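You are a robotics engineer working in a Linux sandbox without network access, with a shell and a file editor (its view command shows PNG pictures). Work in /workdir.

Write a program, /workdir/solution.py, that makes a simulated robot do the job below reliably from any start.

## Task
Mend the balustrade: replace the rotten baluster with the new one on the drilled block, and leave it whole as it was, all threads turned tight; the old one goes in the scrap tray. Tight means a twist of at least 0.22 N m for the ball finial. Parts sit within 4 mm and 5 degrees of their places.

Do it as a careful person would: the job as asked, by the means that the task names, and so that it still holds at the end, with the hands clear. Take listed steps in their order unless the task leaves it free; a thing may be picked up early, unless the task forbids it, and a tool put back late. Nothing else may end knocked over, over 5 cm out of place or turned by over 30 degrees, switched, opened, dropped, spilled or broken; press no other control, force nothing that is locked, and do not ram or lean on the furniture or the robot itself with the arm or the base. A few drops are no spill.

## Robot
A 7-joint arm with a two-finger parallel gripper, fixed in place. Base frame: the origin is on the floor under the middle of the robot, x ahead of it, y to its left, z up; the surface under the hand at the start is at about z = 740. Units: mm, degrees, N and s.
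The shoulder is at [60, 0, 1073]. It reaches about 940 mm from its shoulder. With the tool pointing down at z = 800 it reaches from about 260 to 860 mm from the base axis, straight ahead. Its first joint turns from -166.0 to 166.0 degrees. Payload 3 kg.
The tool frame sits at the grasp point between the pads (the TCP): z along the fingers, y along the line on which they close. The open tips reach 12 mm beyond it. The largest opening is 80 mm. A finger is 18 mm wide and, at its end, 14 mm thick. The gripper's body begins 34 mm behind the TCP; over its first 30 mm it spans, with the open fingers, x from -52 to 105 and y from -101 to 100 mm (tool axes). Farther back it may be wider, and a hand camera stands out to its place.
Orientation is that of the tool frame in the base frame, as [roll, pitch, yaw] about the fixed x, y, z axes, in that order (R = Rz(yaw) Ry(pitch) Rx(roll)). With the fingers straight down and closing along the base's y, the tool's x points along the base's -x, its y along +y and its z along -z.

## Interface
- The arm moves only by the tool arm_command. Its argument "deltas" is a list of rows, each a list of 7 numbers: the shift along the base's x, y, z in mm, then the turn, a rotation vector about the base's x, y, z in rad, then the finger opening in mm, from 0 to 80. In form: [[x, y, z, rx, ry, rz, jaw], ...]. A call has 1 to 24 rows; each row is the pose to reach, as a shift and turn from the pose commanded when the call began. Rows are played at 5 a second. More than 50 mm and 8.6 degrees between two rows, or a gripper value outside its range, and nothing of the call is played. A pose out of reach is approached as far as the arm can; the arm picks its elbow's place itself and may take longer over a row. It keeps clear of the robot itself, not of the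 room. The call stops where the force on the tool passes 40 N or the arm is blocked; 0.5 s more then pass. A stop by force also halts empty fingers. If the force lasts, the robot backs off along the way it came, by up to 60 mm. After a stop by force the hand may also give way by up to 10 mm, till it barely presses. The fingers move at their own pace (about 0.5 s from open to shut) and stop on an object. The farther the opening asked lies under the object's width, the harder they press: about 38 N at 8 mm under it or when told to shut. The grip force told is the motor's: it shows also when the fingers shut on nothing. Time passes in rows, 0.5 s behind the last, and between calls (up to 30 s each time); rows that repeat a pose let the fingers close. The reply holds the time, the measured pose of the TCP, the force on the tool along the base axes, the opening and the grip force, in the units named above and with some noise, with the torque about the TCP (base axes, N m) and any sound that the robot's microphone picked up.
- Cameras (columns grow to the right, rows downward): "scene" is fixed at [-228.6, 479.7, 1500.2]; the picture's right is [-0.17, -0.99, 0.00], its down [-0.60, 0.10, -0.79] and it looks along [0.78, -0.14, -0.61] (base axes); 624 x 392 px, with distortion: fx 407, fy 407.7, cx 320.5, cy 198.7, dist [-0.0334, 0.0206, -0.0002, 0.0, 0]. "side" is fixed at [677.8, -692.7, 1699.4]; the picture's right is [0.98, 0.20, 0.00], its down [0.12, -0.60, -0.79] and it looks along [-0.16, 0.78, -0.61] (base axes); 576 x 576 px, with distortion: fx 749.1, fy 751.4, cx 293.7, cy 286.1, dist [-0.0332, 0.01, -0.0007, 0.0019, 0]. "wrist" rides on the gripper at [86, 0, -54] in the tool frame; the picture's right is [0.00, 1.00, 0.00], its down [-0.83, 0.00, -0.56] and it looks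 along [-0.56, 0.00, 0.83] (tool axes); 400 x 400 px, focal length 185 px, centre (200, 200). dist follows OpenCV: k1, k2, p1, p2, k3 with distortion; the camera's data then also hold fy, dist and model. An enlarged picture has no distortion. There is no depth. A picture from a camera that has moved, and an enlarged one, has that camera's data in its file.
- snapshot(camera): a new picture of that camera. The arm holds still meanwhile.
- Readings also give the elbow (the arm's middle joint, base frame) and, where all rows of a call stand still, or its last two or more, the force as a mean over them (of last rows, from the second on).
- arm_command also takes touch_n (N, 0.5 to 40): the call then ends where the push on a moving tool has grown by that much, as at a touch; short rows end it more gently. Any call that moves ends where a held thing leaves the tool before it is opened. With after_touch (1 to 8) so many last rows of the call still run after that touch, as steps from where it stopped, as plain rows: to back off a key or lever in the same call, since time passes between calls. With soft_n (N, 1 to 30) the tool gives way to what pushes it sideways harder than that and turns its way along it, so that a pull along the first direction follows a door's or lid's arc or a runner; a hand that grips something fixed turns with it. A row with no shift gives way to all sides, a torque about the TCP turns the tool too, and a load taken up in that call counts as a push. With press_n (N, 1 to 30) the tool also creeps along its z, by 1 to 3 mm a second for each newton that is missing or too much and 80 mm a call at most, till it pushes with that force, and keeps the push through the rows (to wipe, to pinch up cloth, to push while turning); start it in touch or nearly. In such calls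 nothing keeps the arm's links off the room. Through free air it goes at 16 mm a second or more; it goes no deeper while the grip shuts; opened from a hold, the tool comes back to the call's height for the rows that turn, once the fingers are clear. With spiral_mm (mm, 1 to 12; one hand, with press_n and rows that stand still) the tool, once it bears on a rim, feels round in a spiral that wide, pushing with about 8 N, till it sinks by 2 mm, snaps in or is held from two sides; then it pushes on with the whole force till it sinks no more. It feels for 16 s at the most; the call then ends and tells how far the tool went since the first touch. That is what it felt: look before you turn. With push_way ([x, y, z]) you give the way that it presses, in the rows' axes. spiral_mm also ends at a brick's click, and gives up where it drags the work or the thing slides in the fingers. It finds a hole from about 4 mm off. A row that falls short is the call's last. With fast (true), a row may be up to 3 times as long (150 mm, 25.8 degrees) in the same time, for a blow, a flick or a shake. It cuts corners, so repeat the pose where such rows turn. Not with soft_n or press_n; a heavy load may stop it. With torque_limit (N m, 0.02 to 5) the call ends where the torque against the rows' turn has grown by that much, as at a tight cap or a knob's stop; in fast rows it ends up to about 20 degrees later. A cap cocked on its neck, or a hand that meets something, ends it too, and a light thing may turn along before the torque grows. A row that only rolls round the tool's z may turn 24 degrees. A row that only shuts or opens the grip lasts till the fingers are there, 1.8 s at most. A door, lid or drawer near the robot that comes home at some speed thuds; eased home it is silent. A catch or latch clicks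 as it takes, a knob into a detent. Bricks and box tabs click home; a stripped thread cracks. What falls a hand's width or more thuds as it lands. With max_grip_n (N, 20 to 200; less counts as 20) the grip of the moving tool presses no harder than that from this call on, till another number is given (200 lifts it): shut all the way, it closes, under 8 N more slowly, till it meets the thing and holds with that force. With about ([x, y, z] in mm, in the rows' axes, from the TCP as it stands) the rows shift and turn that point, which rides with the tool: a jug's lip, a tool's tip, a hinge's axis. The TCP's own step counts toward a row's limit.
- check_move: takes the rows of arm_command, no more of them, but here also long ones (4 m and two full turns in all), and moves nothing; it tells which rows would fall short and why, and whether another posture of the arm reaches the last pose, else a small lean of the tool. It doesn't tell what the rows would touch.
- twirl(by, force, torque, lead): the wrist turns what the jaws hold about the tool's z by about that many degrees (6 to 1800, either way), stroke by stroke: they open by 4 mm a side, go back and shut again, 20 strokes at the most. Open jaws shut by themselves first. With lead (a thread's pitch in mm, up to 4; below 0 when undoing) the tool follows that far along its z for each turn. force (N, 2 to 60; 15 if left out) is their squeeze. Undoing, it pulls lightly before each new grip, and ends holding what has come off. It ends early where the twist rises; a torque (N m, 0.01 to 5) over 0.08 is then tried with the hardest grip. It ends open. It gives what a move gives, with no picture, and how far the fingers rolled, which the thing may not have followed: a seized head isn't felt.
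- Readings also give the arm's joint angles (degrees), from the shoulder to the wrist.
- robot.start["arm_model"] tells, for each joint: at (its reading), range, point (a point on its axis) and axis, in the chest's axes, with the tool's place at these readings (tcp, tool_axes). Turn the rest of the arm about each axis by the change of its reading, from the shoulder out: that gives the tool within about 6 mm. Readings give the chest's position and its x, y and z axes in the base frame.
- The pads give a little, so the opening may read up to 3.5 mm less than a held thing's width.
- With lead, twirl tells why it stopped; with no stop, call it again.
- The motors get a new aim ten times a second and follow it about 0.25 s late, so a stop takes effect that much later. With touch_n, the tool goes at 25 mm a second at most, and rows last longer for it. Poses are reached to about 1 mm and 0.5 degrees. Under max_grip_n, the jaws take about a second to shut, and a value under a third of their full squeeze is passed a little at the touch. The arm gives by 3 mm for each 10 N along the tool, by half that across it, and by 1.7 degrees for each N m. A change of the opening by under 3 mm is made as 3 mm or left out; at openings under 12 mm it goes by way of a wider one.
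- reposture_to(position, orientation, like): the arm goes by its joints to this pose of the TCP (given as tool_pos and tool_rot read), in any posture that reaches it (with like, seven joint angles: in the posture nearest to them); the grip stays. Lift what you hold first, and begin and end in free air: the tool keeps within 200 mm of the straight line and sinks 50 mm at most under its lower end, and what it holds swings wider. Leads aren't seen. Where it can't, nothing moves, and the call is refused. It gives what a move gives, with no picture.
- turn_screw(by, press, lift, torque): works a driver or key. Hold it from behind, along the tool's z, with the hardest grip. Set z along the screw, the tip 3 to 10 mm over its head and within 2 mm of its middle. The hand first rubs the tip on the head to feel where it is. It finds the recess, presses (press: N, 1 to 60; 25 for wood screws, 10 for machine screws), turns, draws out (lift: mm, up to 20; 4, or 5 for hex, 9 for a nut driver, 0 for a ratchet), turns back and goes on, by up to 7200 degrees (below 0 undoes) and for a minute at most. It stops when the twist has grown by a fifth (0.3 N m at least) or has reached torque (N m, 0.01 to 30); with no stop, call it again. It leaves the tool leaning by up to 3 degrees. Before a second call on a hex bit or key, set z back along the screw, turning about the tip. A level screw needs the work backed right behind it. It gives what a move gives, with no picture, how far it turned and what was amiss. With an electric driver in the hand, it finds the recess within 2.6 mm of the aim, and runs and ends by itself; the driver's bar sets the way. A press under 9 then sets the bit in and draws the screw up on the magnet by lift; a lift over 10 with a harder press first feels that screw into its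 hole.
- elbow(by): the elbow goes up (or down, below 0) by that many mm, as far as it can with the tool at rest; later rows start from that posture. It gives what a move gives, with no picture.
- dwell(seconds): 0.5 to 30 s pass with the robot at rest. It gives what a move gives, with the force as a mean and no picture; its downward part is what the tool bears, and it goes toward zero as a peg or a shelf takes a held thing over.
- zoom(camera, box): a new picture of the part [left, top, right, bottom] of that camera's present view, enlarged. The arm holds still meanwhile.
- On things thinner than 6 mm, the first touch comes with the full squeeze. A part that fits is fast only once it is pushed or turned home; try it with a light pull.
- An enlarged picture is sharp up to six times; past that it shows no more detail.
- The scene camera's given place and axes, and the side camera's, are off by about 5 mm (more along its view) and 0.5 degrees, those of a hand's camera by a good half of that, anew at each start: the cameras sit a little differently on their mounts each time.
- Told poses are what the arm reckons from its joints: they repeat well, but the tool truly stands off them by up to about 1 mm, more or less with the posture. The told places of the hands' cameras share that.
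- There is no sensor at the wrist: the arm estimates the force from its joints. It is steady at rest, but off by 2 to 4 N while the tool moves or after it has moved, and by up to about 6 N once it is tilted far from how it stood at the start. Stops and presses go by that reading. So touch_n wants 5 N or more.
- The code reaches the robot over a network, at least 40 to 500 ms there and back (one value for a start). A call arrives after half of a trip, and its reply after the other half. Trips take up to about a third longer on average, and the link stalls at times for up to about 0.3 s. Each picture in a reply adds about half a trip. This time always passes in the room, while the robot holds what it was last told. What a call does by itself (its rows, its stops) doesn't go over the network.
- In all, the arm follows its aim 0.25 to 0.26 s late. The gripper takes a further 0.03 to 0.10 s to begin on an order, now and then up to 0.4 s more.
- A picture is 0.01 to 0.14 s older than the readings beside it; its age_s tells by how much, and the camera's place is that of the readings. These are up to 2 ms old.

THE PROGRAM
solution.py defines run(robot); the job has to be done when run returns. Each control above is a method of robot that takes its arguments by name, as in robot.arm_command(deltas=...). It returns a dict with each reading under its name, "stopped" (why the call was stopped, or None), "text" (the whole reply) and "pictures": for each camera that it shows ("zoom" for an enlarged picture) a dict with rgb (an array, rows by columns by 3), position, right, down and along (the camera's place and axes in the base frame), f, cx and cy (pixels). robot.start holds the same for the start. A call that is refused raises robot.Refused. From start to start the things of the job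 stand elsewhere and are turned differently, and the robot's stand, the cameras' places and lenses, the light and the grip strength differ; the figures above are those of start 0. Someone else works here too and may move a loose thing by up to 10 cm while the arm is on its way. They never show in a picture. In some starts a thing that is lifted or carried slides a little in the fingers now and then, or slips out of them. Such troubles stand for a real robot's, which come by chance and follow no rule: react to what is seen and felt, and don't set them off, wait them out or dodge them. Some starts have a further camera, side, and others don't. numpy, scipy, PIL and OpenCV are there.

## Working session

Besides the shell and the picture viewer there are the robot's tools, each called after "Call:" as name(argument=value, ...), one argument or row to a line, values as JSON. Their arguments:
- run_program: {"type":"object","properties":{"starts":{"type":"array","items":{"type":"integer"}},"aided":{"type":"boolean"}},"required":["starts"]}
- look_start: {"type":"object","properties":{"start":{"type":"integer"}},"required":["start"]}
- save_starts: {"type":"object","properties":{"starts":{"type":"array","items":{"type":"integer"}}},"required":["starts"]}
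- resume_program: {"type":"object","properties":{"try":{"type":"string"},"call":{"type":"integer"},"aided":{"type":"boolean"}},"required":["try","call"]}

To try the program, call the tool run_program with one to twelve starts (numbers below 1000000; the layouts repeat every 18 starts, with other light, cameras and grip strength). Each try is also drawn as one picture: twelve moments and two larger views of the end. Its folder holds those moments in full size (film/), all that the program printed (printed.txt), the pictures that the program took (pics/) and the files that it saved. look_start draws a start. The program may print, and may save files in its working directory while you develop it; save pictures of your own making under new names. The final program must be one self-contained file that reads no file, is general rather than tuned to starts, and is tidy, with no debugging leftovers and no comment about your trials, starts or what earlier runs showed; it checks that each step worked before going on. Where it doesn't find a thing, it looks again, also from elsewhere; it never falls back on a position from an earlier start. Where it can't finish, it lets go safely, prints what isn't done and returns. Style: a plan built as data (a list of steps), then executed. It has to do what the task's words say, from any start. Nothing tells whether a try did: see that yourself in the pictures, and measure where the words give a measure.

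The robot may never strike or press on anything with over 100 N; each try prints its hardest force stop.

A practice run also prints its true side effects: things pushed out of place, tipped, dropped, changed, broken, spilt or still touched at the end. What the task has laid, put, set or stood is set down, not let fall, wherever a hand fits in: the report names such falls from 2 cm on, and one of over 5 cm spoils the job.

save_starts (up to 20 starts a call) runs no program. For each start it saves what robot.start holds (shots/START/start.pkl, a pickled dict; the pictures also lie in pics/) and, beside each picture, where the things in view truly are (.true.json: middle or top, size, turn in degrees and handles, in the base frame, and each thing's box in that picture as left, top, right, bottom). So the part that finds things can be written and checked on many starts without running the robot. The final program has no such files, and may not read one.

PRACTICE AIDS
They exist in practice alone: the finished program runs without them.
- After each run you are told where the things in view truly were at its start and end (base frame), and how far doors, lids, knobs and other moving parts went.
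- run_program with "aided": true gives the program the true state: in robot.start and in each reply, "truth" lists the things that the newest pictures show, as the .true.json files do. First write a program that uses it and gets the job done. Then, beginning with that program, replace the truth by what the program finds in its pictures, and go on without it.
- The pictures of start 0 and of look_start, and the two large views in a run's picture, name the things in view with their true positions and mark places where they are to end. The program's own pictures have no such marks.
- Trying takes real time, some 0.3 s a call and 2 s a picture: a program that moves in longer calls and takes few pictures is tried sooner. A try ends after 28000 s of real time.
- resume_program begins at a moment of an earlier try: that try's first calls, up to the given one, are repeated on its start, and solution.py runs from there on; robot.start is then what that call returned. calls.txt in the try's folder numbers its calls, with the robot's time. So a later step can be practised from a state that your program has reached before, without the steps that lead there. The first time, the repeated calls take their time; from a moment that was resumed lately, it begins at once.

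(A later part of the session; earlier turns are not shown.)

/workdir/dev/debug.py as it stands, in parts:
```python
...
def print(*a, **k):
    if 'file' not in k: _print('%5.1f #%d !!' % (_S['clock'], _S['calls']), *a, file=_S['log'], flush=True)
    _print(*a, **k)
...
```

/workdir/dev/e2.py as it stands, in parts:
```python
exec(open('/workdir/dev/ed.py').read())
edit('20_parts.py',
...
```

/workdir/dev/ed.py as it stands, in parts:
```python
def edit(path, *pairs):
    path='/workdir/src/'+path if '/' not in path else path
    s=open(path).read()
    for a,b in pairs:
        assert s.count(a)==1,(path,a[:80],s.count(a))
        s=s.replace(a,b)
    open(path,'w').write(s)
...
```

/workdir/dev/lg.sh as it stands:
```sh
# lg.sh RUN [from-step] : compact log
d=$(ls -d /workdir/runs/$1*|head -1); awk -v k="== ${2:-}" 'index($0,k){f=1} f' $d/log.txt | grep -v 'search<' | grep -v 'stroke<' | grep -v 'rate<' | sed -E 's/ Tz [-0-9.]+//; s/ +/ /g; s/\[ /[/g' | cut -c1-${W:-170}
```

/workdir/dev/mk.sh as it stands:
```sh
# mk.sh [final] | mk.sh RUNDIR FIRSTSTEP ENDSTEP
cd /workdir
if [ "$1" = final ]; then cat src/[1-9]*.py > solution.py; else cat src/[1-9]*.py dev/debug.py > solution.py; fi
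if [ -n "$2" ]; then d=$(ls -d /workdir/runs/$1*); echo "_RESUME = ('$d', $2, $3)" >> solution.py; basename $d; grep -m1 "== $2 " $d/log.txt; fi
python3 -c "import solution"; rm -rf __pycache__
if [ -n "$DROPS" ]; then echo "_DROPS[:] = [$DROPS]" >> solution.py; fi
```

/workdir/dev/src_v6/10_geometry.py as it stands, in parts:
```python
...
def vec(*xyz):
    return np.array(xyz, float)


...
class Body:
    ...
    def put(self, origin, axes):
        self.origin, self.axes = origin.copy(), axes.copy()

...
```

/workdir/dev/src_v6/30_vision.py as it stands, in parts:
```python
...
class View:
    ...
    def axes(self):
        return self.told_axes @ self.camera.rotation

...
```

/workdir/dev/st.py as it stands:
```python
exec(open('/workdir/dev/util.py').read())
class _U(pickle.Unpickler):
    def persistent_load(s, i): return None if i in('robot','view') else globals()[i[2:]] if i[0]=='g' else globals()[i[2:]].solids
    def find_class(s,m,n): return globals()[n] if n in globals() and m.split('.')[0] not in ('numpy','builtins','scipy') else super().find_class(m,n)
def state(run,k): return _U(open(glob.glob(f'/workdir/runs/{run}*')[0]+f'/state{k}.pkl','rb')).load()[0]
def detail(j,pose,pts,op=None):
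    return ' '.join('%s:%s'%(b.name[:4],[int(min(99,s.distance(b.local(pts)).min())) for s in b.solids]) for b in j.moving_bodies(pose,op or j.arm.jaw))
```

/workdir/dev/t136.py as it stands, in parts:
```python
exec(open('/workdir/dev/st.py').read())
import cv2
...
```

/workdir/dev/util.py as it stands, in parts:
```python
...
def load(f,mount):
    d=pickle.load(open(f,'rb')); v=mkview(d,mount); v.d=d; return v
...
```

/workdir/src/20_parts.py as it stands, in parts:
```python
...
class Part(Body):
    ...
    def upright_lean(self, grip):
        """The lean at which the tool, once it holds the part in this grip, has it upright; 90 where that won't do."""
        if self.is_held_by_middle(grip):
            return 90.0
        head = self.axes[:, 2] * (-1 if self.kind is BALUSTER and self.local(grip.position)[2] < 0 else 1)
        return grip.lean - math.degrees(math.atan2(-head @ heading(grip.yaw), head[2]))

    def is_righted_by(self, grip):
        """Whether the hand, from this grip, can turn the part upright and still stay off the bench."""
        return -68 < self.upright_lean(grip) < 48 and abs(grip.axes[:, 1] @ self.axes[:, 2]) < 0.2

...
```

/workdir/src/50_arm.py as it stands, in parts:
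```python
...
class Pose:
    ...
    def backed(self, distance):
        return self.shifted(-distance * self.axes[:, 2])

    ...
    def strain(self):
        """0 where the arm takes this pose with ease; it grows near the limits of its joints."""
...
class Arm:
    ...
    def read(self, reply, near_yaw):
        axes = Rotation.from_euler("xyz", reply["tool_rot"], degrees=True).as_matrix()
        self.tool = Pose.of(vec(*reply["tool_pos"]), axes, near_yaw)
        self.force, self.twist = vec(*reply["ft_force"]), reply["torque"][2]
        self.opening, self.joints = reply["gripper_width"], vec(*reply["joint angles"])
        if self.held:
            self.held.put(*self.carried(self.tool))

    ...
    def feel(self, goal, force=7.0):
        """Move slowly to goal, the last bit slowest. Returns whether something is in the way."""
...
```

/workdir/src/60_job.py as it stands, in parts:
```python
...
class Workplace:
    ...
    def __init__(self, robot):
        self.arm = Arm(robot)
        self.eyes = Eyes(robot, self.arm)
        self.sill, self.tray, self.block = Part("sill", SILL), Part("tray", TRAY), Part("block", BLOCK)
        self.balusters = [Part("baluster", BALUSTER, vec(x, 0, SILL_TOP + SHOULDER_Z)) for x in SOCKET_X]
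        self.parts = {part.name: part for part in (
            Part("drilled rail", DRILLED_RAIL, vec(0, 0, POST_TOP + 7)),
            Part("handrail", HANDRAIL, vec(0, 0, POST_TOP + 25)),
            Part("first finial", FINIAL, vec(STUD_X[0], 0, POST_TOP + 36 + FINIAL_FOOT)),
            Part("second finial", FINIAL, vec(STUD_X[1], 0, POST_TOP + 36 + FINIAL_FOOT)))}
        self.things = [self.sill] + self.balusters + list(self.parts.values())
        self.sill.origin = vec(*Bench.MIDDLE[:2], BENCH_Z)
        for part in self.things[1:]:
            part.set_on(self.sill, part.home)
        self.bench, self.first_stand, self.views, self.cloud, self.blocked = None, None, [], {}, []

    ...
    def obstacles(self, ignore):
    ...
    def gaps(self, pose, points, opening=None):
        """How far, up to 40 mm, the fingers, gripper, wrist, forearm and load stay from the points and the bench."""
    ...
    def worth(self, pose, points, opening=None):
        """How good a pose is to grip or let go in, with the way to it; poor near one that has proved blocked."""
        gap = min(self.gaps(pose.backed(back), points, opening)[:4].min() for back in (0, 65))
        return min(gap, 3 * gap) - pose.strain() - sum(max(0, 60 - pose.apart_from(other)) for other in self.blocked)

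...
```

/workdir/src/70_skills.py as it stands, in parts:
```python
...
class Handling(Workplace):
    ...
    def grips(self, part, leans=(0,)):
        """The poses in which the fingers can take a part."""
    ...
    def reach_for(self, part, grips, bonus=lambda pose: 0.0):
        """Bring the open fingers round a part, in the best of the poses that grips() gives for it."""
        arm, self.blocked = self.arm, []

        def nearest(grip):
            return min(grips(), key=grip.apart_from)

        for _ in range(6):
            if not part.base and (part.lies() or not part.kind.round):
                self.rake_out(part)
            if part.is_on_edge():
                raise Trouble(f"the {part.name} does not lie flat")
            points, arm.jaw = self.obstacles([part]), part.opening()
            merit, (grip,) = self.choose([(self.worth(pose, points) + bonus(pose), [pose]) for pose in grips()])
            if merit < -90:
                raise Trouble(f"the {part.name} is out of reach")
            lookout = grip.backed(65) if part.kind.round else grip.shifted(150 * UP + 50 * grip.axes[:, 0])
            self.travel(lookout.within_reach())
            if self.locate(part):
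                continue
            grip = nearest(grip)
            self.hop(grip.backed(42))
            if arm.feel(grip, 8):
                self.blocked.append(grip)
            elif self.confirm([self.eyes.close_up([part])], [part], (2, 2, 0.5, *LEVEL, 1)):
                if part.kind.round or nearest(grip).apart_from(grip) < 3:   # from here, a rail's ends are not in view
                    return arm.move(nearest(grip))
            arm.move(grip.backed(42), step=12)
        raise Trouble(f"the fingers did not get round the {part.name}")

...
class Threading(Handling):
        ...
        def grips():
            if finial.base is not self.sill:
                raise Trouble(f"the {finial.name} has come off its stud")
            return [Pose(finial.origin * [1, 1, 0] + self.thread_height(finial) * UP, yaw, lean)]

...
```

```bash
cd /workdir && cat > /tmp/t.py <<'E'
exec(open('/workdir/dev/st.py').read())
job=state('072_start311',12); job.blocked=[]
fits=pickle.load(open('runs/072_start311/fits.pkl','rb')); F=fits[41]
f=job.parts['first finial']; f.put(*F['bodies'][0][1:]); print(f.origin,f.axes[:,2])
for t,o in zip([t for t in job.things if t is not f],F['others']):
    if np.abs(t.origin-o[1]).max()>1: print(t.name,o[0],t.origin.round(),o[1].round())
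    t.put(*o[1:])
pts=job.obstacles([f]); job.arm.jaw=64
r=sorted([(round(job.worth(p,pts)),p.angles.round().tolist(),np.minimum(job.gaps(p,pts),job.gaps(p.backed(65),pts)).round().tolist(),round(p.strain()),bool(f.is_righted_by(p)),round(f.upright_lean(p))) for p in job.grips(f)],reverse=True)
for x in r[:6]: print(x)
E
python3 /tmp/t.py; grep -n "check" runs/072_start311/log.txt | cut -c1-200; grep -h "leant" runs/057_start125/log.txt runs/067_start137/log.txt | sed -E 's/ +/ /g' | cut -c1-230
```

```text
[623.02 251.03 756.59] [-0.63  0.78  0.07]
(-20, [39.0, 24.0, 0.0], [1.0, 2.0, -1.0, 40.0], 16, False, 24)
(-43, [-81.0, -44.0, 0.0], [-4.0, 3.0, 8.0, 40.0], 31, False, -129)
(-55, [99.0, 24.0, 0.0], [-4.0, -18.0, 0.0, 40.0], 0, False, 109)
(-64, [39.0, 12.0, 0.0], [1.0, -12.0, -21.0, 40.0], 0, False, 12)
(-69, [-81.0, -22.0, 0.0], [-4.0, -13.0, -3.0, 40.0], 32, False, -107)
(-83, [-51.0, -44.0, 0.0], [-5.0, -28.0, -17.0, 40.0], 0, False, -130)
97:953.0 #480 !! Not done: screw the first finial tight; set the balustrade straight; check the balustrade; stand clear
488.4 #271 reach_for<take<put_rail_back 9 {'touch_n': 8} [615.2 -68.2 753.7] F [-1.4 0.9 1.8] Tz 0.12 w 62.4 the forearm leant on something, up to 27 N J 21 39 -25 120 37 27 9 sw 20
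439.7 #194 set_down<recover<g 10 {'touch_n': 6} [ 643.1 -352. 763.1] F [-0.6 0.9 -1. ] Tz 0.03 w 50.0 stopped in row 7: the arm was blocked; the commanded pose is now the measured one the forearm leant on something, up to 41 N J -
441.1 #195 set_down<recover<g 5 {'touch_n': 6} [ 646.5 -353. 762.7] F [-0.9 -0.2 -2.4] Tz 0.05 w 50.0 stopped in row 3: the arm was blocked (forearm on something outside); the commanded pose i the forearm leant on something, up to
442.4 #196 move<set_down<recover 3 [ 645.9 -353.2 810.5] F [-1.9 0.5 -3.3] Tz 0.06 w 50.0 the forearm leant on something, up to 7 N J -13 46 -21 93 22 45 6 sw 17
```

```bash
cd /workdir && cat > /tmp/e3.py <<'E'
exec(open('/workdir/dev/ed.py').read())
edit('src/50_arm.py',
 ("""        self.force, self.twist = vec(*reply["ft_force"]), reply["torque"][2]
""","""        self.force, self.twist, self.leant = vec(*reply["ft_force"]), reply["torque"][2], "leant on" in reply["text"]
"""))
edit('src/70_skills.py',
 ("            if arm.feel(grip, 8):\n", "            if arm.feel(grip, 8) or arm.leant:\n"))
E
grep -n "leant" src/*.py || python3 /tmp/e3.py; grep -n "leant" src/*.py | cut -c1-150; sh dev/mk.sh 071_start311 12 16; awk 'length>120{print FILENAME": "FNR}' src/*.py
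```

```text
src/50_arm.py:121:        self.force, self.twist, self.leant = vec(*reply["ft_force"]), reply["torque"][2], "leant on" in reply["text"]
src/70_skills.py:62:            if arm.feel(grip, 8) or arm.leant:
071_start311
823.2 #413 == 12 screw the first finial tight
```

Call:
resume_program(
  try="071_start311",
  call=413,
)

```text
start 311: the program ran to its end; ended at 1248 s after 216 calls; force stops 0; side effects: none; picture: runs/073_start311/film.png
truly, at the start (base frame, mm): balustrade sill middle [584.0, 348.0, 846.0], turned -28.0 degrees; baluster middle [512.0, 386.0, 841.0], turned -28.0 degrees; baluster middle [409.0, 222.0, 829.0], turned -10.0 degrees; baluster middle [607.0, 335.0, 841.0], turned -28.0 degrees; baluster middle [655.0, 310.0, 841.0], turned -28.0 degrees; drilled rail middle [584.0, 348.0, 913.0], turned -28.0 degrees; handrail middle [584.0, 348.0, 931.0], turned -28.0 degrees; ball finial middle [464.0, 411.0, 965.0], turned -28.0 degrees; ball finial middle [703.0, 285.0, 965.0], turned -28.0 degrees; rotten baluster middle [560.0, 361.0, 841.0], turned -28.0 degrees; scrap tray top [41.0, 677.0, 744.0], turned -45.0 degrees; drilled block middle [409.0, 222.0, 752.0], turned -10.0 degrees
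truly, at the end (base frame, mm): balustrade sill middle [583.0, 349.0, 846.0], turned -28.0 degrees; baluster middle [511.0, 387.0, 841.0], turned -28.0 degrees; baluster middle [559.0, 362.0, 841.0], turned 80.0 degrees; baluster middle [606.0, 337.0, 841.0], turned -28.0 degrees; baluster middle [654.0, 311.0, 841.0], turned -28.0 degrees; drilled rail middle [582.0, 350.0, 913.0], turned -28.0 degrees; handrail middle [583.0, 349.0, 931.0], turned -28.0 degrees; ball finial middle [464.0, 413.0, 965.0], turned 80.0 degrees; ball finial middle [702.0, 286.0, 965.0], turned -88.0 degrees; rotten baluster middle [36.0, 672.0, 757.0], turned 134.0 degrees; scrap tray top [41.0, 678.0, 744.0], turned -45.0 degrees; drilled block middle [409.0, 222.0, 752.0], turned -10.0 degrees
screw the first finial tight: the first finial slipped out
The first finial is tight; it held 0.51 N m.
The balustrade is mended.
```

```bash
cd /workdir && W=200 sh dev/lg.sh 073_start311 12 | grep "choose\|!!\|leant\|stopped\|rake\|heard" | sed -E 's/ J [-0-9 ]+sw [-0-9]+//' | cut -c1-150 | head -40
```

```text
 0.0 #415 choose reach_for 48 [-48.5 0. 0. ]
838.1 #422 choose reach_for 36 [153.7 0. 0. ]
869.4 #438 choose reach_for 32 [47.9 0. 0. ]
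886.5 #447 choose parking 200 [-19.3 0. 0. ]
893.5 #448 hop<travel<set_down 24 [644.1 158.1 925.7] F [-1.2 -0.2 0.4] w 22.2 stopped in row 6: the held thing left the tool; the commanded pose is n
893.5 #448 !! screw the first finial tight: the first finial slipped out
921.0 #465 choose reach_for 34 [122.3 -22. 0. ]
939.3 #474 choose parking 187 [105.2 -22. 0. ]
962.8 #479 set_down<stand_up<fetch 10 {'touch_n': 6} [193.6 530.5 762.7] F [0.9 -2.8 1.9] w 45.3 stopped in row 10: the force on the tool changed by a
987.2 #492 choose reach_for 78 [195.1 24. 0. ]
1003.7 #501 choose parking 178 [190.1 -56. 0.1]
1014.7 #505 set_down<stand_up<fetch 10 {'touch_n': 6} [254.9 549.3 774.4] F [0.8 -2.7 0. ] w 32.1 stopped in row 10: the force on the tool changed by 
1044.2 #525 choose reach_for 70 [30.4 0. 0. ]
1090.8 #546 choose reach_for 11 [214. 0. 0.]
1192.0 #584 choose reach_for 17 [84.9 0. 0. ]
1214.5 #603 choose reach_for 17 [85. 0. 0.]
1235.4 #620 !! The first finial is tight; it held 0.51 N m.
1248.4 #629 !! The balustrade is mended.
```

```bash
cd /workdir && sh dev/mk.sh
```

```text
(no output)
```

Call:
run_program(
  starts=[313,314,315,316,317,318,1003,1004,1005,1006,1007,1008],
)

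```text
start 313: the program ran to its end; ended at 1090 s after 471 calls; force stops 0; side effects: none; picture: runs/074_start313/film.png
truly, at the start (base frame, mm): balustrade sill middle [600.0, 488.0, 846.0], turned -70.0 degrees; baluster middle [573.0, 565.0, 841.0], turned -70.0 degrees; baluster middle [358.0, 276.0, 829.0], turned -29.0 degrees; baluster middle [609.0, 463.0, 841.0], turned -70.0 degrees; baluster middle [627.0, 412.0, 841.0], turned -70.0 degrees; drilled rail middle [600.0, 488.0, 913.0], turned -70.0 degrees; handrail middle [600.0, 488.0, 931.0], turned -70.0 degrees; ball finial middle [555.0, 615.0, 965.0], turned -70.0 degrees; ball finial middle [645.0, 361.0, 965.0], turned -70.0 degrees; rotten baluster middle [591.0, 514.0, 841.0], turned -70.0 degrees; scrap tray top [41.0, 677.0, 744.0], turned -45.0 degrees; drilled block middle [358.0, 276.0, 752.0], turned -29.0 degrees
truly, at the end (base frame, mm): balustrade sill middle [599.0, 488.0, 846.0], turned -71.0 degrees; baluster middle [573.0, 564.0, 841.0], turned -71.0 degrees; baluster middle [360.0, 431.0, 753.0], turned -64.0 degrees; baluster middle [608.0, 462.0, 841.0], turned -71.0 degrees; baluster middle [626.0, 412.0, 841.0], turned -71.0 degrees; drilled rail middle [180.0, 429.0, 747.0], turned -65.0 degrees; handrail middle [580.0, 190.0, 751.0], turned 20.0 degrees; ball finial middle [300.0, 550.0, 763.0], turned 173.0 degrees; ball finial middle [220.0, 611.0, 763.0], turned 36.0 degrees; rotten baluster middle [36.0, 673.0, 757.0], turned 135.0 degrees; scrap tray top [41.0, 677.0, 744.0], turned -45.0 degrees; drilled block middle [358.0, 276.0, 752.0], turned -29.0 degrees
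put the new baluster in: the new baluster slipped out
put the new baluster in: the new baluster cannot be brought upright
put the new baluster in: the new baluster cannot be brought upright
put the new baluster in: the new baluster cannot be brought upright
Not done: put the new baluster in; put the drilled rail back; put the handrail back; screw the second finial tight; screw the first finial tight; set the balustrade straight; check the balustrade; stand clear

start 314: the program ran to its end; ended at 1173 s after 622 calls; force stops 0; side effects: none; picture: runs/074_start314/film.png
truly, at the start (base frame, mm): balustrade sill middle [715.0, 324.0, 846.0], turned -88.0 degrees; baluster middle [713.0, 405.0, 841.0], turned -88.0 degrees; baluster middle [533.0, 134.0, 829.0], turned -11.0 degrees; baluster middle [716.0, 297.0, 841.0], turned -88.0 degrees; baluster middle [718.0, 243.0, 841.0], turned -88.0 degrees; drilled rail middle [715.0, 324.0, 913.0], turned -88.0 degrees; handrail middle [715.0, 324.0, 931.0], turned -88.0 degrees; ball finial middle [711.0, 459.0, 965.0], turned -88.0 degrees; ball finial middle [720.0, 189.0, 965.0], turned -88.0 degrees; rotten baluster middle [715.0, 351.0, 841.0], turned -88.0 degrees; scrap tray top [253.0, 536.0, 744.0], turned -45.0 degrees; scrap tray middle [253.0, 536.0, 755.0], turned -45.0 degrees
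truly, at the end (base frame, mm): balustrade sill middle [715.0, 323.0, 846.0], turned -88.0 degrees; baluster middle [713.0, 405.0, 841.0], turned -88.0 degrees; baluster middle [714.0, 351.0, 841.0], turned 35.0 degrees; baluster middle [716.0, 297.0, 841.0], turned -88.0 degrees; baluster middle [718.0, 243.0, 841.0], turned -88.0 degrees; drilled rail middle [716.0, 324.0, 913.0], turned -88.0 degrees; handrail middle [715.0, 324.0, 931.0], turned -88.0 degrees; ball finial middle [711.0, 458.0, 965.0], turned 131.0 degrees; ball finial middle [719.0, 189.0, 965.0], turned 18.0 degrees; rotten baluster middle [247.0, 532.0, 757.0], turned 135.0 degrees; scrap tray top [254.0, 536.0, 744.0], turned -45.0 degrees; drilled block middle [533.0, 134.0, 752.0], turned -11.0 degrees
lift the handrail off: the handrail slipped out
The second finial is tight; it held 0.43 N m.
The first finial is tight; it held 0.51 N m.
The balustrade is mended.

start 315: the program ran to its end; ended at 988 s after 547 calls; force stops 1, the hardest at 40 N; side effects: none; picture: runs/074_start315/film.png
truly, at the start (base frame, mm): balustrade sill middle [671.0, 357.0, 846.0], turned -54.0 degrees; baluster middle [623.0, 422.0, 841.0], turned -54.0 degrees; baluster middle [409.0, 327.0, 829.0], turned -57.0 degrees; baluster middle [687.0, 335.0, 841.0], turned -54.0 degrees; baluster middle [719.0, 291.0, 841.0], turned -54.0 degrees; drilled rail middle [671.0, 357.0, 913.0], turned -54.0 degrees; handrail middle [671.0, 357.0, 931.0], turned -54.0 degrees; ball finial middle [591.0, 465.0, 965.0], turned -54.0 degrees; ball finial middle [751.0, 248.0, 965.0], turned -54.0 degrees; rotten baluster middle [655.0, 378.0, 841.0], turned -54.0 degrees; scrap tray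 top [182.0, 748.0, 744.0], turned -45.0 degrees
truly, at the end (base frame, mm): balustrade sill middle [671.0, 357.0, 846.0], turned -54.0 degrees; baluster middle [624.0, 423.0, 841.0], turned -52.0 degrees; baluster middle [656.0, 379.0, 841.0], turned -3.0 degrees; baluster middle [687.0, 336.0, 841.0], turned -65.0 degrees; baluster middle [719.0, 292.0, 841.0], turned -66.0 degrees; drilled rail middle [671.0, 358.0, 913.0], turned -54.0 degrees; handrail middle [672.0, 358.0, 931.0], turned -54.0 degrees; ball finial middle [592.0, 466.0, 965.0], turned -103.0 degrees; ball finial middle [751.0, 248.0, 965.0], turned 49.0 degrees; rotten baluster middle [178.0, 745.0, 757.0], turned -44.0 degrees; scrap tray top [183.0, 748.0, 744.0], turned -45.0 degrees
lift the handrail off: the handrail does not come away
The second finial is tight; it held 0.81 N m.
The first finial is tight; it held 0.50 N m.
The balustrade is mended.

start 316: the program ran to its end; ended at 1391 s after 625 calls; force stops 0; side effects: none; picture: runs/074_start316/film.png
truly, at the start (base frame, mm): balustrade sill middle [803.0, 238.0, 846.0], turned -71.0 degrees; baluster middle [777.0, 315.0, 841.0], turned -71.0 degrees; baluster middle [595.0, 38.0, 829.0], turned -79.0 degrees; baluster middle [812.0, 212.0, 841.0], turned -71.0 degrees; baluster middle [829.0, 161.0, 841.0], turned -71.0 degrees; drilled rail middle [803.0, 238.0, 913.0], turned -71.0 degrees; handrail middle [803.0, 238.0, 931.0], turned -71.0 degrees; ball finial middle [760.0, 366.0, 965.0], turned -71.0 degrees; ball finial middle [846.0, 110.0, 965.0], turned -71.0 degrees; rotten baluster middle [795.0, 264.0, 841.0], turned -71.0 degrees; scrap tray top [431.0, 332.0, 744.0],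 turned -176.0 degrees
truly, at the end (base frame, mm): balustrade sill middle [803.0, 239.0, 846.0], turned -71.0 degrees; baluster middle [777.0, 315.0, 841.0], turned -71.0 degrees; baluster middle [794.0, 265.0, 841.0], turned -3.0 degrees; baluster middle [812.0, 213.0, 841.0], turned -71.0 degrees; baluster middle [829.0, 162.0, 841.0], turned -71.0 degrees; drilled rail middle [802.0, 239.0, 913.0], turned -71.0 degrees; handrail middle [804.0, 238.0, 931.0], turned -71.0 degrees; ball finial middle [760.0, 367.0, 965.0], turned -176.0 degrees; ball finial middle [846.0, 111.0, 965.0], turned 77.0 degrees; rotten baluster middle [433.0, 338.0, 757.0], turned 4.0 degrees; scrap tray top [431.0, 331.0, 744.0], turned -176.0 degrees
The second finial is tight; it held 0.36 N m.
The first finial is tight; it held 0.48 N m.
The balustrade is mended.

start 317: the program ran to its end; ended at 1077 s after 533 calls; force stops 0; side effects: none; picture: runs/074_start317/film.png
truly, at the start (base frame, mm): balustrade sill middle [670.0, -227.0, 846.0], turned -46.0 degrees; baluster middle [614.0, -169.0, 841.0], turned -46.0 degrees; baluster middle [585.0, -516.0, 829.0], turned -61.0 degrees; baluster middle [689.0, -247.0, 841.0], turned -46.0 degrees; baluster middle [726.0, -286.0, 841.0], turned -46.0 degrees; drilled rail middle [670.0, -227.0, 913.0], turned -46.0 degrees; handrail middle [670.0, -227.0, 931.0], turned -46.0 degrees; ball finial middle [577.0, -130.0, 965.0], turned -46.0 degrees; ball finial middle [763.0, -325.0, 965.0], turned -46.0 degrees; rotten baluster middle [651.0, -208.0, 841.0], turned -46.0 degrees; scrap tray top [608.0, 100.0, 744.0], turned -90.0 degrees
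truly, at the end (base frame, mm): balustrade sill middle [671.0, -227.0, 846.0], turned -46.0 degrees; baluster middle [614.0, -169.0, 841.0], turned -46.0 degrees; baluster middle [652.0, -208.0, 841.0], turned -30.0 degrees; baluster middle [689.0, -247.0, 841.0], turned -46.0 degrees; baluster middle [727.0, -285.0, 841.0], turned -46.0 degrees; drilled rail middle [671.0, -228.0, 913.0], turned -46.0 degrees; handrail middle [671.0, -227.0, 931.0], turned -46.0 degrees; ball finial middle [577.0, -130.0, 965.0], turned -146.0 degrees; ball finial middle [765.0, -324.0, 965.0], turned 67.0 degrees; rotten baluster middle [612.0, 94.0, 757.0], turned 89.0 degrees; scrap tray top [608.0, 100.0, 744.0], turned -90.0 degrees
The second finial is tight; it held 0.56 N m.
The first finial is tight; it held 0.77 N m.
The balustrade is mended.

start 318: the program ran to its end; ended at 1348 s after 641 calls; force stops 0; side effects: none; picture: runs/074_start318/film.png
truly, at the start (base frame, mm): balustrade sill middle [516.0, 411.0, 846.0], turned -75.0 degrees; baluster middle [495.0, 490.0, 841.0], turned -75.0 degrees; baluster middle [721.0, 227.0, 829.0], turned -67.0 degrees; baluster middle [523.0, 385.0, 841.0], turned -75.0 degrees; baluster middle [537.0, 333.0, 841.0], turned -75.0 degrees; drilled rail middle [516.0, 411.0, 913.0], turned -75.0 degrees; handrail middle [516.0, 411.0, 931.0], turned -75.0 degrees; ball finial middle [481.0, 542.0, 965.0], turned -75.0 degrees; ball finial middle [551.0, 281.0, 965.0], turned -75.0 degrees; rotten baluster middle [509.0, 437.0, 841.0], turned -75.0 degrees; scrap tray top [289.0, 571.0, 744.0], turned -45.0 degrees; scrap tray middle [289.0, 571.0, 755.0], turned -45.0 degrees
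truly, at the end (base frame, mm): balustrade sill middle [517.0, 411.0, 846.0], turned -75.0 degrees; baluster middle [496.0, 490.0, 841.0], turned -72.0 degrees; baluster middle [510.0, 437.0, 841.0], turned -12.0 degrees; baluster middle [524.0, 385.0, 841.0], turned -73.0 degrees; baluster middle [538.0, 333.0, 841.0], turned -76.0 degrees; drilled rail middle [517.0, 411.0, 913.0], turned -75.0 degrees; handrail middle [516.0, 411.0, 931.0], turned -75.0 degrees; ball finial middle [482.0, 542.0, 965.0], turned 126.0 degrees; ball finial middle [551.0, 281.0, 965.0], turned 165.0 degrees; rotten baluster middle [283.0, 569.0, 757.0], turned 136.0 degrees; scrap tray top [289.0, 571.0, 744.0], turned -45.0 degrees
put the handrail back: the handrail slipped out
The second finial is tight; it held 0.37 N m.
The first finial is tight; it held 0.36 N m.
The balustrade is mended.

start 1003: the program ran to its end; ended at 1423 s after 748 calls; force stops 0; side effects: none; picture: runs/074_start1003/film.png
truly, at the start (base frame, mm): balustrade sill middle [814.0, 149.0, 846.0], turned -118.0 degrees; baluster middle [852.0, 221.0, 841.0], turned -118.0 degrees; baluster middle [596.0, 176.0, 829.0], turned -55.0 degrees; baluster middle [801.0, 126.0, 841.0], turned -118.0 degrees; baluster middle [775.0, 78.0, 841.0], turned -118.0 degrees; drilled rail middle [814.0, 149.0, 913.0], turned -118.0 degrees; handrail middle [814.0, 149.0, 931.0], turned -118.0 degrees; ball finial middle [877.0, 268.0, 965.0], turned -118.0 degrees; ball finial middle [750.0, 30.0, 965.0], turned -118.0 degrees; rotten baluster middle [826.0, 173.0, 841.0], turned -118.0 degrees; scrap tray top [450.0, 303.0, 744.0], turned 127.0 degrees; drilled block middle [596.0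, 176.0, 752.0], turned -55.0 degrees
truly, at the end (base frame, mm): balustrade sill middle [814.0, 150.0, 846.0], turned -118.0 degrees; baluster middle [852.0, 221.0, 841.0], turned -116.0 degrees; baluster middle [826.0, 174.0, 841.0], turned -40.0 degrees; baluster middle [801.0, 126.0, 841.0], turned -118.0 degrees; baluster middle [775.0, 79.0, 841.0], turned -118.0 degrees; drilled rail middle [812.0, 150.0, 913.0], turned -118.0 degrees; handrail middle [813.0, 149.0, 931.0], turned -118.0 degrees; ball finial middle [877.0, 269.0, 965.0], turned 81.0 degrees; ball finial middle [750.0, 31.0, 965.0], turned -22.0 degrees; rotten baluster middle [446.0, 303.0, 757.0], turned 129.0 degrees; scrap tray top [450.0, 303.0, 744.0], turned 127.0 degrees
The second finial is tight; it held 0.46 N m.
The first finial is tight; it held 0.84 N m.
The balustrade is mended.

start 1004: the program ran to its end; ended at 1097 s after 530 calls; force stops 0; side effects: none; picture: runs/074_start1004/film.png
truly, at the start (base frame, mm): balustrade sill middle [536.0, 243.0, 846.0], turned 4.0 degrees; baluster middle [456.0, 237.0, 841.0], turned 4.0 degrees; baluster middle [675.0, -28.0, 829.0], turned -70.0 degrees; baluster middle [563.0, 245.0, 841.0], turned 4.0 degrees; baluster middle [617.0, 249.0, 841.0], turned 4.0 degrees; drilled rail middle [536.0, 243.0, 913.0], turned 4.0 degrees; handrail middle [536.0, 243.0, 931.0], turned 4.0 degrees; ball finial middle [402.0, 233.0, 965.0], turned 4.0 degrees; ball finial middle [671.0, 253.0, 965.0], turned 4.0 degrees; rotten baluster middle [510.0, 241.0, 841.0], turned 4.0 degrees; scrap tray top [324.0, 465.0, 744.0], turned -45.0 degrees
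truly, at the end (base frame, mm): balustrade sill middle [536.0, 244.0, 846.0], turned 4.0 degrees; baluster middle [455.0, 238.0, 841.0], turned 4.0 degrees; baluster middle [509.0, 242.0, 841.0], turned -33.0 degrees; baluster middle [562.0, 246.0, 841.0], turned 4.0 degrees; baluster middle [616.0, 249.0, 841.0], turned 4.0 degrees; drilled rail middle [536.0, 244.0, 913.0], turned 4.0 degrees; handrail middle [536.0, 244.0, 931.0], turned 4.0 degrees; ball finial middle [401.0, 235.0, 965.0], turned 128.0 degrees; ball finial middle [670.0, 253.0, 965.0], turned -71.0 degrees; rotten baluster middle [320.0, 464.0, 757.0], turned 136.0 degrees; scrap tray top [324.0, 465.0, 744.0], turned -45.0 degrees
The second finial is tight; it held 0.58 N m.
The first finial is tight; it held 0.51 N m.
The balustrade is mended.

start 1005: the program ran to its end; ended at 1082 s after 548 calls; force stops 0; side effects: none; picture: runs/074_start1005/film.png
truly, at the start (base frame, mm): balustrade sill middle [220.0, -451.0, 846.0], turned -85.0 degrees; baluster middle [213.0, -371.0, 841.0], turned -85.0 degrees; baluster middle [109.0, -619.0, 829.0], turned -143.0 degrees; baluster middle [223.0, -478.0, 841.0], turned -85.0 degrees; baluster middle [227.0, -532.0, 841.0], turned -85.0 degrees; drilled rail middle [220.0, -451.0, 913.0], turned -85.0 degrees; handrail middle [220.0, -451.0, 931.0], turned -85.0 degrees; ball finial middle [209.0, -317.0, 965.0], turned -85.0 degrees; ball finial middle [232.0, -586.0, 965.0], turned -85.0 degrees; rotten baluster middle [218.0, -425.0, 841.0], turned -85.0 degrees; scrap tray top [395.0, -253.0, 744.0], turned -135.0 degrees; scrap tray middle [395.0, -253.0, 755.0], turned -135.0 degrees
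truly, at the end (base frame, mm): balustrade sill middle [221.0, -451.0, 846.0], turned -85.0 degrees; baluster middle [214.0, -371.0, 841.0], turned -85.0 degrees; baluster middle [218.0, -425.0, 841.0], turned 77.0 degrees; baluster middle [223.0, -478.0, 841.0], turned -85.0 degrees; baluster middle [228.0, -532.0, 841.0], turned -85.0 degrees; drilled rail middle [220.0, -451.0, 913.0], turned -85.0 degrees; handrail middle [221.0, -452.0, 931.0], turned -85.0 degrees; ball finial middle [209.0, -317.0, 965.0], turned 10.0 degrees; ball finial middle [232.0, -586.0, 965.0], turned 175.0 degrees; rotten baluster middle [398.0, -254.0, 757.0], turned -135.0 degrees; scrap tray top [395.0, -253.0, 744.0], turned -135.0 degrees
The second finial is tight; it held 0.50 N m.
The first finial is tight; it held 0.39 N m.
The balustrade is mended.

start 1006: the program ran to its end; ended at 1041 s after 535 calls; force stops 0; side effects: none; picture: runs/074_start1006/film.png
truly, at the start (base frame, mm): balustrade sill middle [587.0, 379.0, 846.0], turned -105.0 degrees; baluster middle [608.0, 458.0, 841.0], turned -105.0 degrees; baluster middle [751.0, 48.0, 829.0], turned -62.0 degrees; baluster middle [580.0, 353.0, 841.0], turned -105.0 degrees; baluster middle [566.0, 301.0, 841.0], turned -105.0 degrees; drilled rail middle [587.0, 379.0, 913.0], turned -105.0 degrees; handrail middle [587.0, 379.0, 931.0], turned -105.0 degrees; ball finial middle [622.0, 510.0, 965.0], turned -105.0 degrees; ball finial middle [552.0, 249.0, 965.0], turned -105.0 degrees; rotten baluster middle [594.0, 405.0, 841.0], turned -105.0 degrees; scrap tray top [395.0, 536.0, 744.0], turned -45.0 degrees
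truly, at the end (base frame, mm): balustrade sill middle [587.0, 380.0, 846.0], turned -105.0 degrees; baluster middle [607.0, 458.0, 841.0], turned -105.0 degrees; baluster middle [594.0, 406.0, 841.0], turned -20.0 degrees; baluster middle [579.0, 354.0, 841.0], turned -105.0 degrees; baluster middle [565.0, 302.0, 841.0], turned -105.0 degrees; drilled rail middle [586.0, 381.0, 913.0], turned -105.0 degrees; handrail middle [586.0, 381.0, 931.0], turned -105.0 degrees; ball finial middle [622.0, 510.0, 965.0], turned 14.0 degrees; ball finial middle [551.0, 250.0, 965.0], turned 154.0 degrees; rotten baluster middle [394.0, 534.0, 757.0], turned -43.0 degrees; scrap tray top [395.0, 537.0, 744.0], turned -45.0 degrees
The second finial is tight; it held 0.34 N m.
The first finial is tight; it held 0.44 N m.
The balustrade is mended.

start 1007: the program ran to its end; ended at 560 s after 234 calls; force stops 0; side effects: grille finial on the floor; picture: runs/074_start1007/film.png
truly, at the start (base frame, mm): balustrade sill middle [491.0, 188.0, 846.0], turned -47.0 degrees; baluster middle [435.0, 248.0, 841.0], turned -47.0 degrees; baluster middle [747.0, 67.0, 829.0], turned -26.0 degrees; baluster middle [509.0, 169.0, 841.0], turned -47.0 degrees; baluster middle [546.0, 129.0, 841.0], turned -47.0 degrees; drilled rail middle [491.0, 188.0, 913.0], turned -47.0 degrees; handrail middle [491.0, 188.0, 931.0], turned -47.0 degrees; ball finial middle [398.0, 287.0, 965.0], turned -47.0 degrees; ball finial middle [583.0, 90.0, 965.0], turned -47.0 degrees; rotten baluster middle [472.0, 208.0, 841.0], turned -47.0 degrees; scrap tray top [289.0, 430.0, 744.0], turned -45.0 degrees
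truly, at the end (base frame, mm): balustrade sill middle [490.0, 189.0, 846.0], turned -47.0 degrees; baluster middle [435.0, 248.0, 841.0], turned -47.0 degrees; baluster middle [747.0, 67.0, 829.0], turned -26.0 degrees; baluster middle [509.0, 169.0, 841.0], turned -47.0 degrees; baluster middle [546.0, 130.0, 841.0], turned -47.0 degrees; handrail middle [490.0, 189.0, 931.0], turned -47.0 degrees; ball finial middle [398.0, 287.0, 965.0], turned -47.0 degrees; ball finial middle [391.0, -447.0, 16.0], turned 48.0 degrees; rotten baluster middle [472.0, 208.0, 841.0], turned -47.0 degrees; scrap tray top [289.0, 430.0, 744.0], turned -45.0 degrees
unscrew the first finial: the first finial slipped out
unscrew the first finial: the first finial is not to be found
unscrew the first finial: the first finial is not to be found
unscrew the first finial: the first finial is not to be found
Not done: unscrew the first finial; unscrew the second finial; lift the handrail off; lift the drilled rail off; find the rotten baluster; lay the rotten baluster in the tray; put the new baluster in; put the drilled rail back; put the handrail back; screw the second finial tight; screw the first finial tight; set the balustrade straight; check the balustrade; stand clear

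start 1008: the program ran to its end; ended at 951 s after 528 calls; force stops 0; side effects: none; picture: runs/074_start1008/film.png
truly, at the start (base frame, mm): balustrade sill middle [675.0, 327.0, 846.0], turned -48.0 degrees; baluster middle [621.0, 387.0, 841.0], turned -48.0 degrees; baluster middle [727.0, 102.0, 829.0], turned -20.0 degrees; baluster middle [694.0, 307.0, 841.0], turned -48.0 degrees; baluster middle [730.0, 267.0, 841.0], turned -48.0 degrees; drilled rail middle [675.0, 327.0, 913.0], turned -48.0 degrees; handrail middle [675.0, 327.0, 931.0], turned -48.0 degrees; ball finial middle [585.0, 427.0, 965.0], turned -48.0 degrees; ball finial middle [766.0, 227.0, 965.0], turned -48.0 degrees; rotten baluster middle [657.0, 347.0, 841.0], turned -48.0 degrees; scrap tray top [324.0, 536.0, 744.0], turned -45.0 degrees
truly, at the end (base frame, mm): balustrade sill middle [675.0, 328.0, 846.0], turned -48.0 degrees; baluster middle [621.0, 389.0, 841.0], turned -48.0 degrees; baluster middle [657.0, 348.0, 841.0], turned 14.0 degrees; baluster middle [693.0, 308.0, 841.0], turned -48.0 degrees; baluster middle [729.0, 268.0, 841.0], turned -48.0 degrees; drilled rail middle [676.0, 328.0, 913.0], turned -48.0 degrees; handrail middle [675.0, 328.0, 931.0], turned -48.0 degrees; ball finial middle [585.0, 429.0, 965.0], turned 44.0 degrees; ball finial middle [765.0, 228.0, 965.0], turned 92.0 degrees; rotten baluster middle [317.0, 532.0, 757.0], turned -45.0 degrees; scrap tray top [324.0, 536.0, 744.0], turned -45.0 degrees
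The second finial is tight; it held 0.57 N m.
The first finial is tight; it held 0.37 N m.
The balustrade is mended.
```

```bash
cd /workdir; W=200 sh dev/lg.sh 074_start313 8 | grep "choose\|!!\|leant\|stopped\|rake\|heard\|check \|check_hold\|confirm<reach" | sed -E 's/ J [-0-9 ]+sw [-0-9]+//' | cut -c1-165 | head -34; echo; grep -B7 -A2 "slipped" runs/074_start1007/log.txt | sed -E 's/ +/ /g; s/\[ /[/g; s/ J [-0-9 ]+sw [-0-9]+//' | cut -c1-230; echo;  grep -B8 -A6 "FORCE" runs/074_start315/log.txt | sed -E 's/ +/ /g; s/\[ /[/g; s/ J [-0-9 ]+sw [-0-9]+//' | cut -c1-170
```

```text
553.8 #248 choose reach_for 21 [193. 0. 0.]
563.7 #253 fit37 confirm<reach_for v39 new baluster 1 0.96 [357.6 276.2 827.1] yaw 0.0 tilt 0.1 d [-0.4 -0.4 -0.7] 
569.5 #257 choose seat_yaw 13 [229.2 0.1 -0.1]
573.0 #258 hop<travel<sight_guides 24 [485.7 406.5 953.9] F [0.1 0.3 0. ] w 14.8 stopped in row 11: the held thing left the tool; the commanded pose is now the measu
573.0 #258 !! put the new baluster in: the new baluster slipped out
603.5 #272 choose reach_for 6 [236.7 0. 0. ]
625.7 #277 fit70 confirm<reach_for v46 new baluster 1 0.93 [347.6 579.8 751.8] yaw 146.7 tilt 89.7 d [-0. -0.5 0.6] 
630.8 #281 choose parking 180 [205.1 0.2 0. ]
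653.7 #283 fit71 check_hold<set_down v47 new baluster 1 0.64 [360.8 433.5 795.8] yaw 116.4 tilt 72.4 d [0.8 3.7 -11.4] 
662.2 #288 choose reach_for 33 [206.4 12. 0. ]
664.2 #291 choose reach_for 28 [211.9 0. 0. ]
670.9 #296 fit74 confirm<reach_for v50 new baluster 1 0.94 [354.4 436.7 751.8] yaw 121.9 tilt 89.7 d [-0.1 -0.1 0.5] 
676.1 #300 choose parking 180 [205.1 0.1 0. ]
695.2 #302 fit75 check_hold<set_down v51 new baluster 1 0.95 [360.1 429.6 807.3] yaw 115.5 tilt 90.1 d [-0.1 -0.3 -0.1] 
702.6 #307 choose reach_for 34 [205.6 12. 0. ]
709.1 #312 fit77 confirm<reach_for v53 new baluster 1 0.92 [360. 430.8 751.7] yaw 115.5 tilt 90.4 d [-0.2 0.1 0.2] 
714.3 #316 choose parking 180 [205.1 12.3 -0. ]
732.0 #318 fit78 check_hold<set_down v54 new baluster 1 0.92 [360.2 429.5 806.8] yaw 114.8 tilt 89.9 d [0.3 0. 0. ] 
737.4 #320 set_down<stand_in_socket<put_baluster_in 10 {'touch_n': 6} [407.1 452.4 758.7] F [-1. 1.1 0.9] w 24.2 stopped in row 10: the force on the tool changed by 
739.6 #323 choose reach_for 33 [204.8 12. 0. ]
745.2 #328 fit80 confirm<reach_for v56 new baluster 1 0.92 [359.8 430.3 751.3] yaw 114.9 tilt 89.5 d [-0. 0.2 0.1] 
750.4 #332 choose parking 180 [205.1 12.8 0. ]
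768.1 #334 fit81 check_hold<set_down v57 new baluster 1 0.92 [360.6 429.3 807.5] yaw 115.0 tilt 89.9 d [-0.2 0.2 -0.2] 
775.5 #338 !! put the new baluster in: the new baluster cannot be brought upright
778.0 #341 choose reach_for 34 [205. 12. 0.]
784.4 #346 fit83 confirm<reach_for v59 new baluster 1 0.92 [360. 429.3 751.3] yaw 114.9 tilt 89.6 d [0.1 0.1 0.1] 
789.7 #350 choose parking 180 [205.1 12.6 0. ]
808.1 #352 fit84 check_hold<set_down v60 new baluster 1 0.92 [360. 429.8 806.9] yaw 114.3 tilt 89.9 d [-0.2 0.2 0.4] 
813.6 #354 set_down<stand_in_socket<put_baluster_in 10 {'touch_n': 6} [408.1 451.4 758.6] F [0.1 2.8 3.1] w 24.2 stopped in row 10: the force on the tool changed by 
816.0 #357 choose reach_for 34 [204.3 12. 0. ]
821.5 #362 fit86 confirm<reach_for v62 new baluster 1 0.91 [360. 429.6 751.3] yaw 114.3 tilt 89.7 d [0.4 -0.1 0.1] 
826.6 #366 choose parking 180 [205.1 12.6 -0. ]
844.9 #368 fit87 check_hold<set_down v63 new baluster 1 0.92 [360. 429.7 806.9] yaw 115.1 tilt 89.9 d [0.3 -0.3 -0.2] 
852.5 #373 choose reach_for 33 [205.5 12. 0. ]

162.7 #76 unscrew<take_off_finial<f 14 [582.4 90.4 977.2] F [1.6 0. -0.7] Tz 0.0 w 51.7
165.0 #77 unscrew<take_off_finial<f 8 {'max_grip_n': 200} [582.4 90.3 977.1] F [1.4 0.4 -0.6] Tz 0.03 w 33.8
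168.5 #78 unscrew<take_off_finial<f 14 [583. 90.3 977.3] F [0.8 -1.1 -0.1] Tz -0.02 w 33.8
169.3 #79 move<comes_away<unscrew 1 [583. 90.1 980. ] F [0.9 -1. -0.9] Tz -0.05 w 33.8
170.2 #80 move<comes_away<unscrew 1 [582.9 90.3 977.4] F [0.8 -0.9 0.3] Tz 0.01 w 33.8
172.0 #81 pull<lift<_l 5 {'touch_n': 9} [582.5 90.5 993. ] F [0.5 0. -1.8] Tz -0.03 w 33.8
173.9 #82 hop<lift<_l 5 [517.1 28.7 1007.9] F [1.8 0.2 -1.2] Tz -0.02 w 23.9 stopped in row 5: the held thing left the tool; the commanded pose is now the measured one heard: thud
173.9 #82 !! unscrew the first finial: the first finial slipped out
174.8 #83 recover<g<attempt 1 [517.1 28.8 1007.9] F [1.8 0.2 -1.1] Tz -0.01 w 42.0 heard: thud, thud, thud
176.3 #84 move<recover<g 4 [516.7 28.8 1052.9] F [1. -1.4 -1.9] Tz 0.05 w 42.0

329.0 #160 hop<travel<reach_for 15 [701.1 316.1 1082.8] F [-1.7 -1.5 -0.5] Tz 0.01 w 63.6
329.0 #161 fit19 confirm<locate v22 sill 7 0.90 [672.1 358. 738.4] yaw 126.2 tilt 0.1 d [0.5 1.2 0.3] 
329.0 #161 fit20 confirm<locate v22 handrail 1 0.92 [672.5 357.8 929.5] yaw 126.2 tilt 0.2 d [0.2 0.2 0.1] 
331.0 #162 hop<reach_for<take 6 [672.7 357.7 975.2] F [0.5 -0.8 -1.3] Tz 0.3 w 63.6
333.8 #163 reach_for<take<take_off_rail 9 {'touch_n': 8} [672.7 357.7 933.5] F [-1.2 -1.6 1.4] Tz 0.07 w 63.6
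333.8 #164 fit21 confirm<reach_for v23 handrail 1 0.80 [671.5 357.1 929.9] yaw 126.1 tilt 0.1 d [-0.9 -0.7 0.4] 
334.7 #165 move<reach_for<take 1 [671.8 357.9 933.8] F [-1.1 -1.8 1.2] Tz 0.04 w 63.6
336.7 #166 take<take_off_rail<f 7 {'max_grip_n': 200} [671.9 357.8 933.8] F [-1. -1.6 1.1] Tz 0.03 w 50.0
337.5 #167 FORCE stopped in row 1: the force on the tool passed its limit at 40 N (the readings are from after the stop); the commanded pose is now the measured one
337.5 #167 pull<lift<_l 9 {'touch_n': 9} [672. 357.8 932.6] F [0.5 -0.5 -0.7] Tz 0.15 w 50.0 stopped in row 1: the force on the tool passed its limit at 40 N (the reading
338.3 #168 pull<lift<_l 1 {'touch_n': 12} [671.1 357.1 933.4] F [1. -0.4 -1.6] Tz 0.35 w 50.0
339.1 #169 let_go<release<give_up 1 [671.4 357.1 935.5] F [-0.7 -2.7 -1.5] Tz 0.15 w 64.0
340.6 #170 move<release<give_up 4 [670.8 356.8 979.9] F [-1.5 -2.5 -1.3] Tz 0.02 w 64.0
340.6 #170 !! lift the handrail off: the handrail does not come away
341.6 #171 recover<g<attempt 1 [671.2 356.1 979.9] F [-1.2 -2.4 -0.9] Tz -0.01 w 80.0
```

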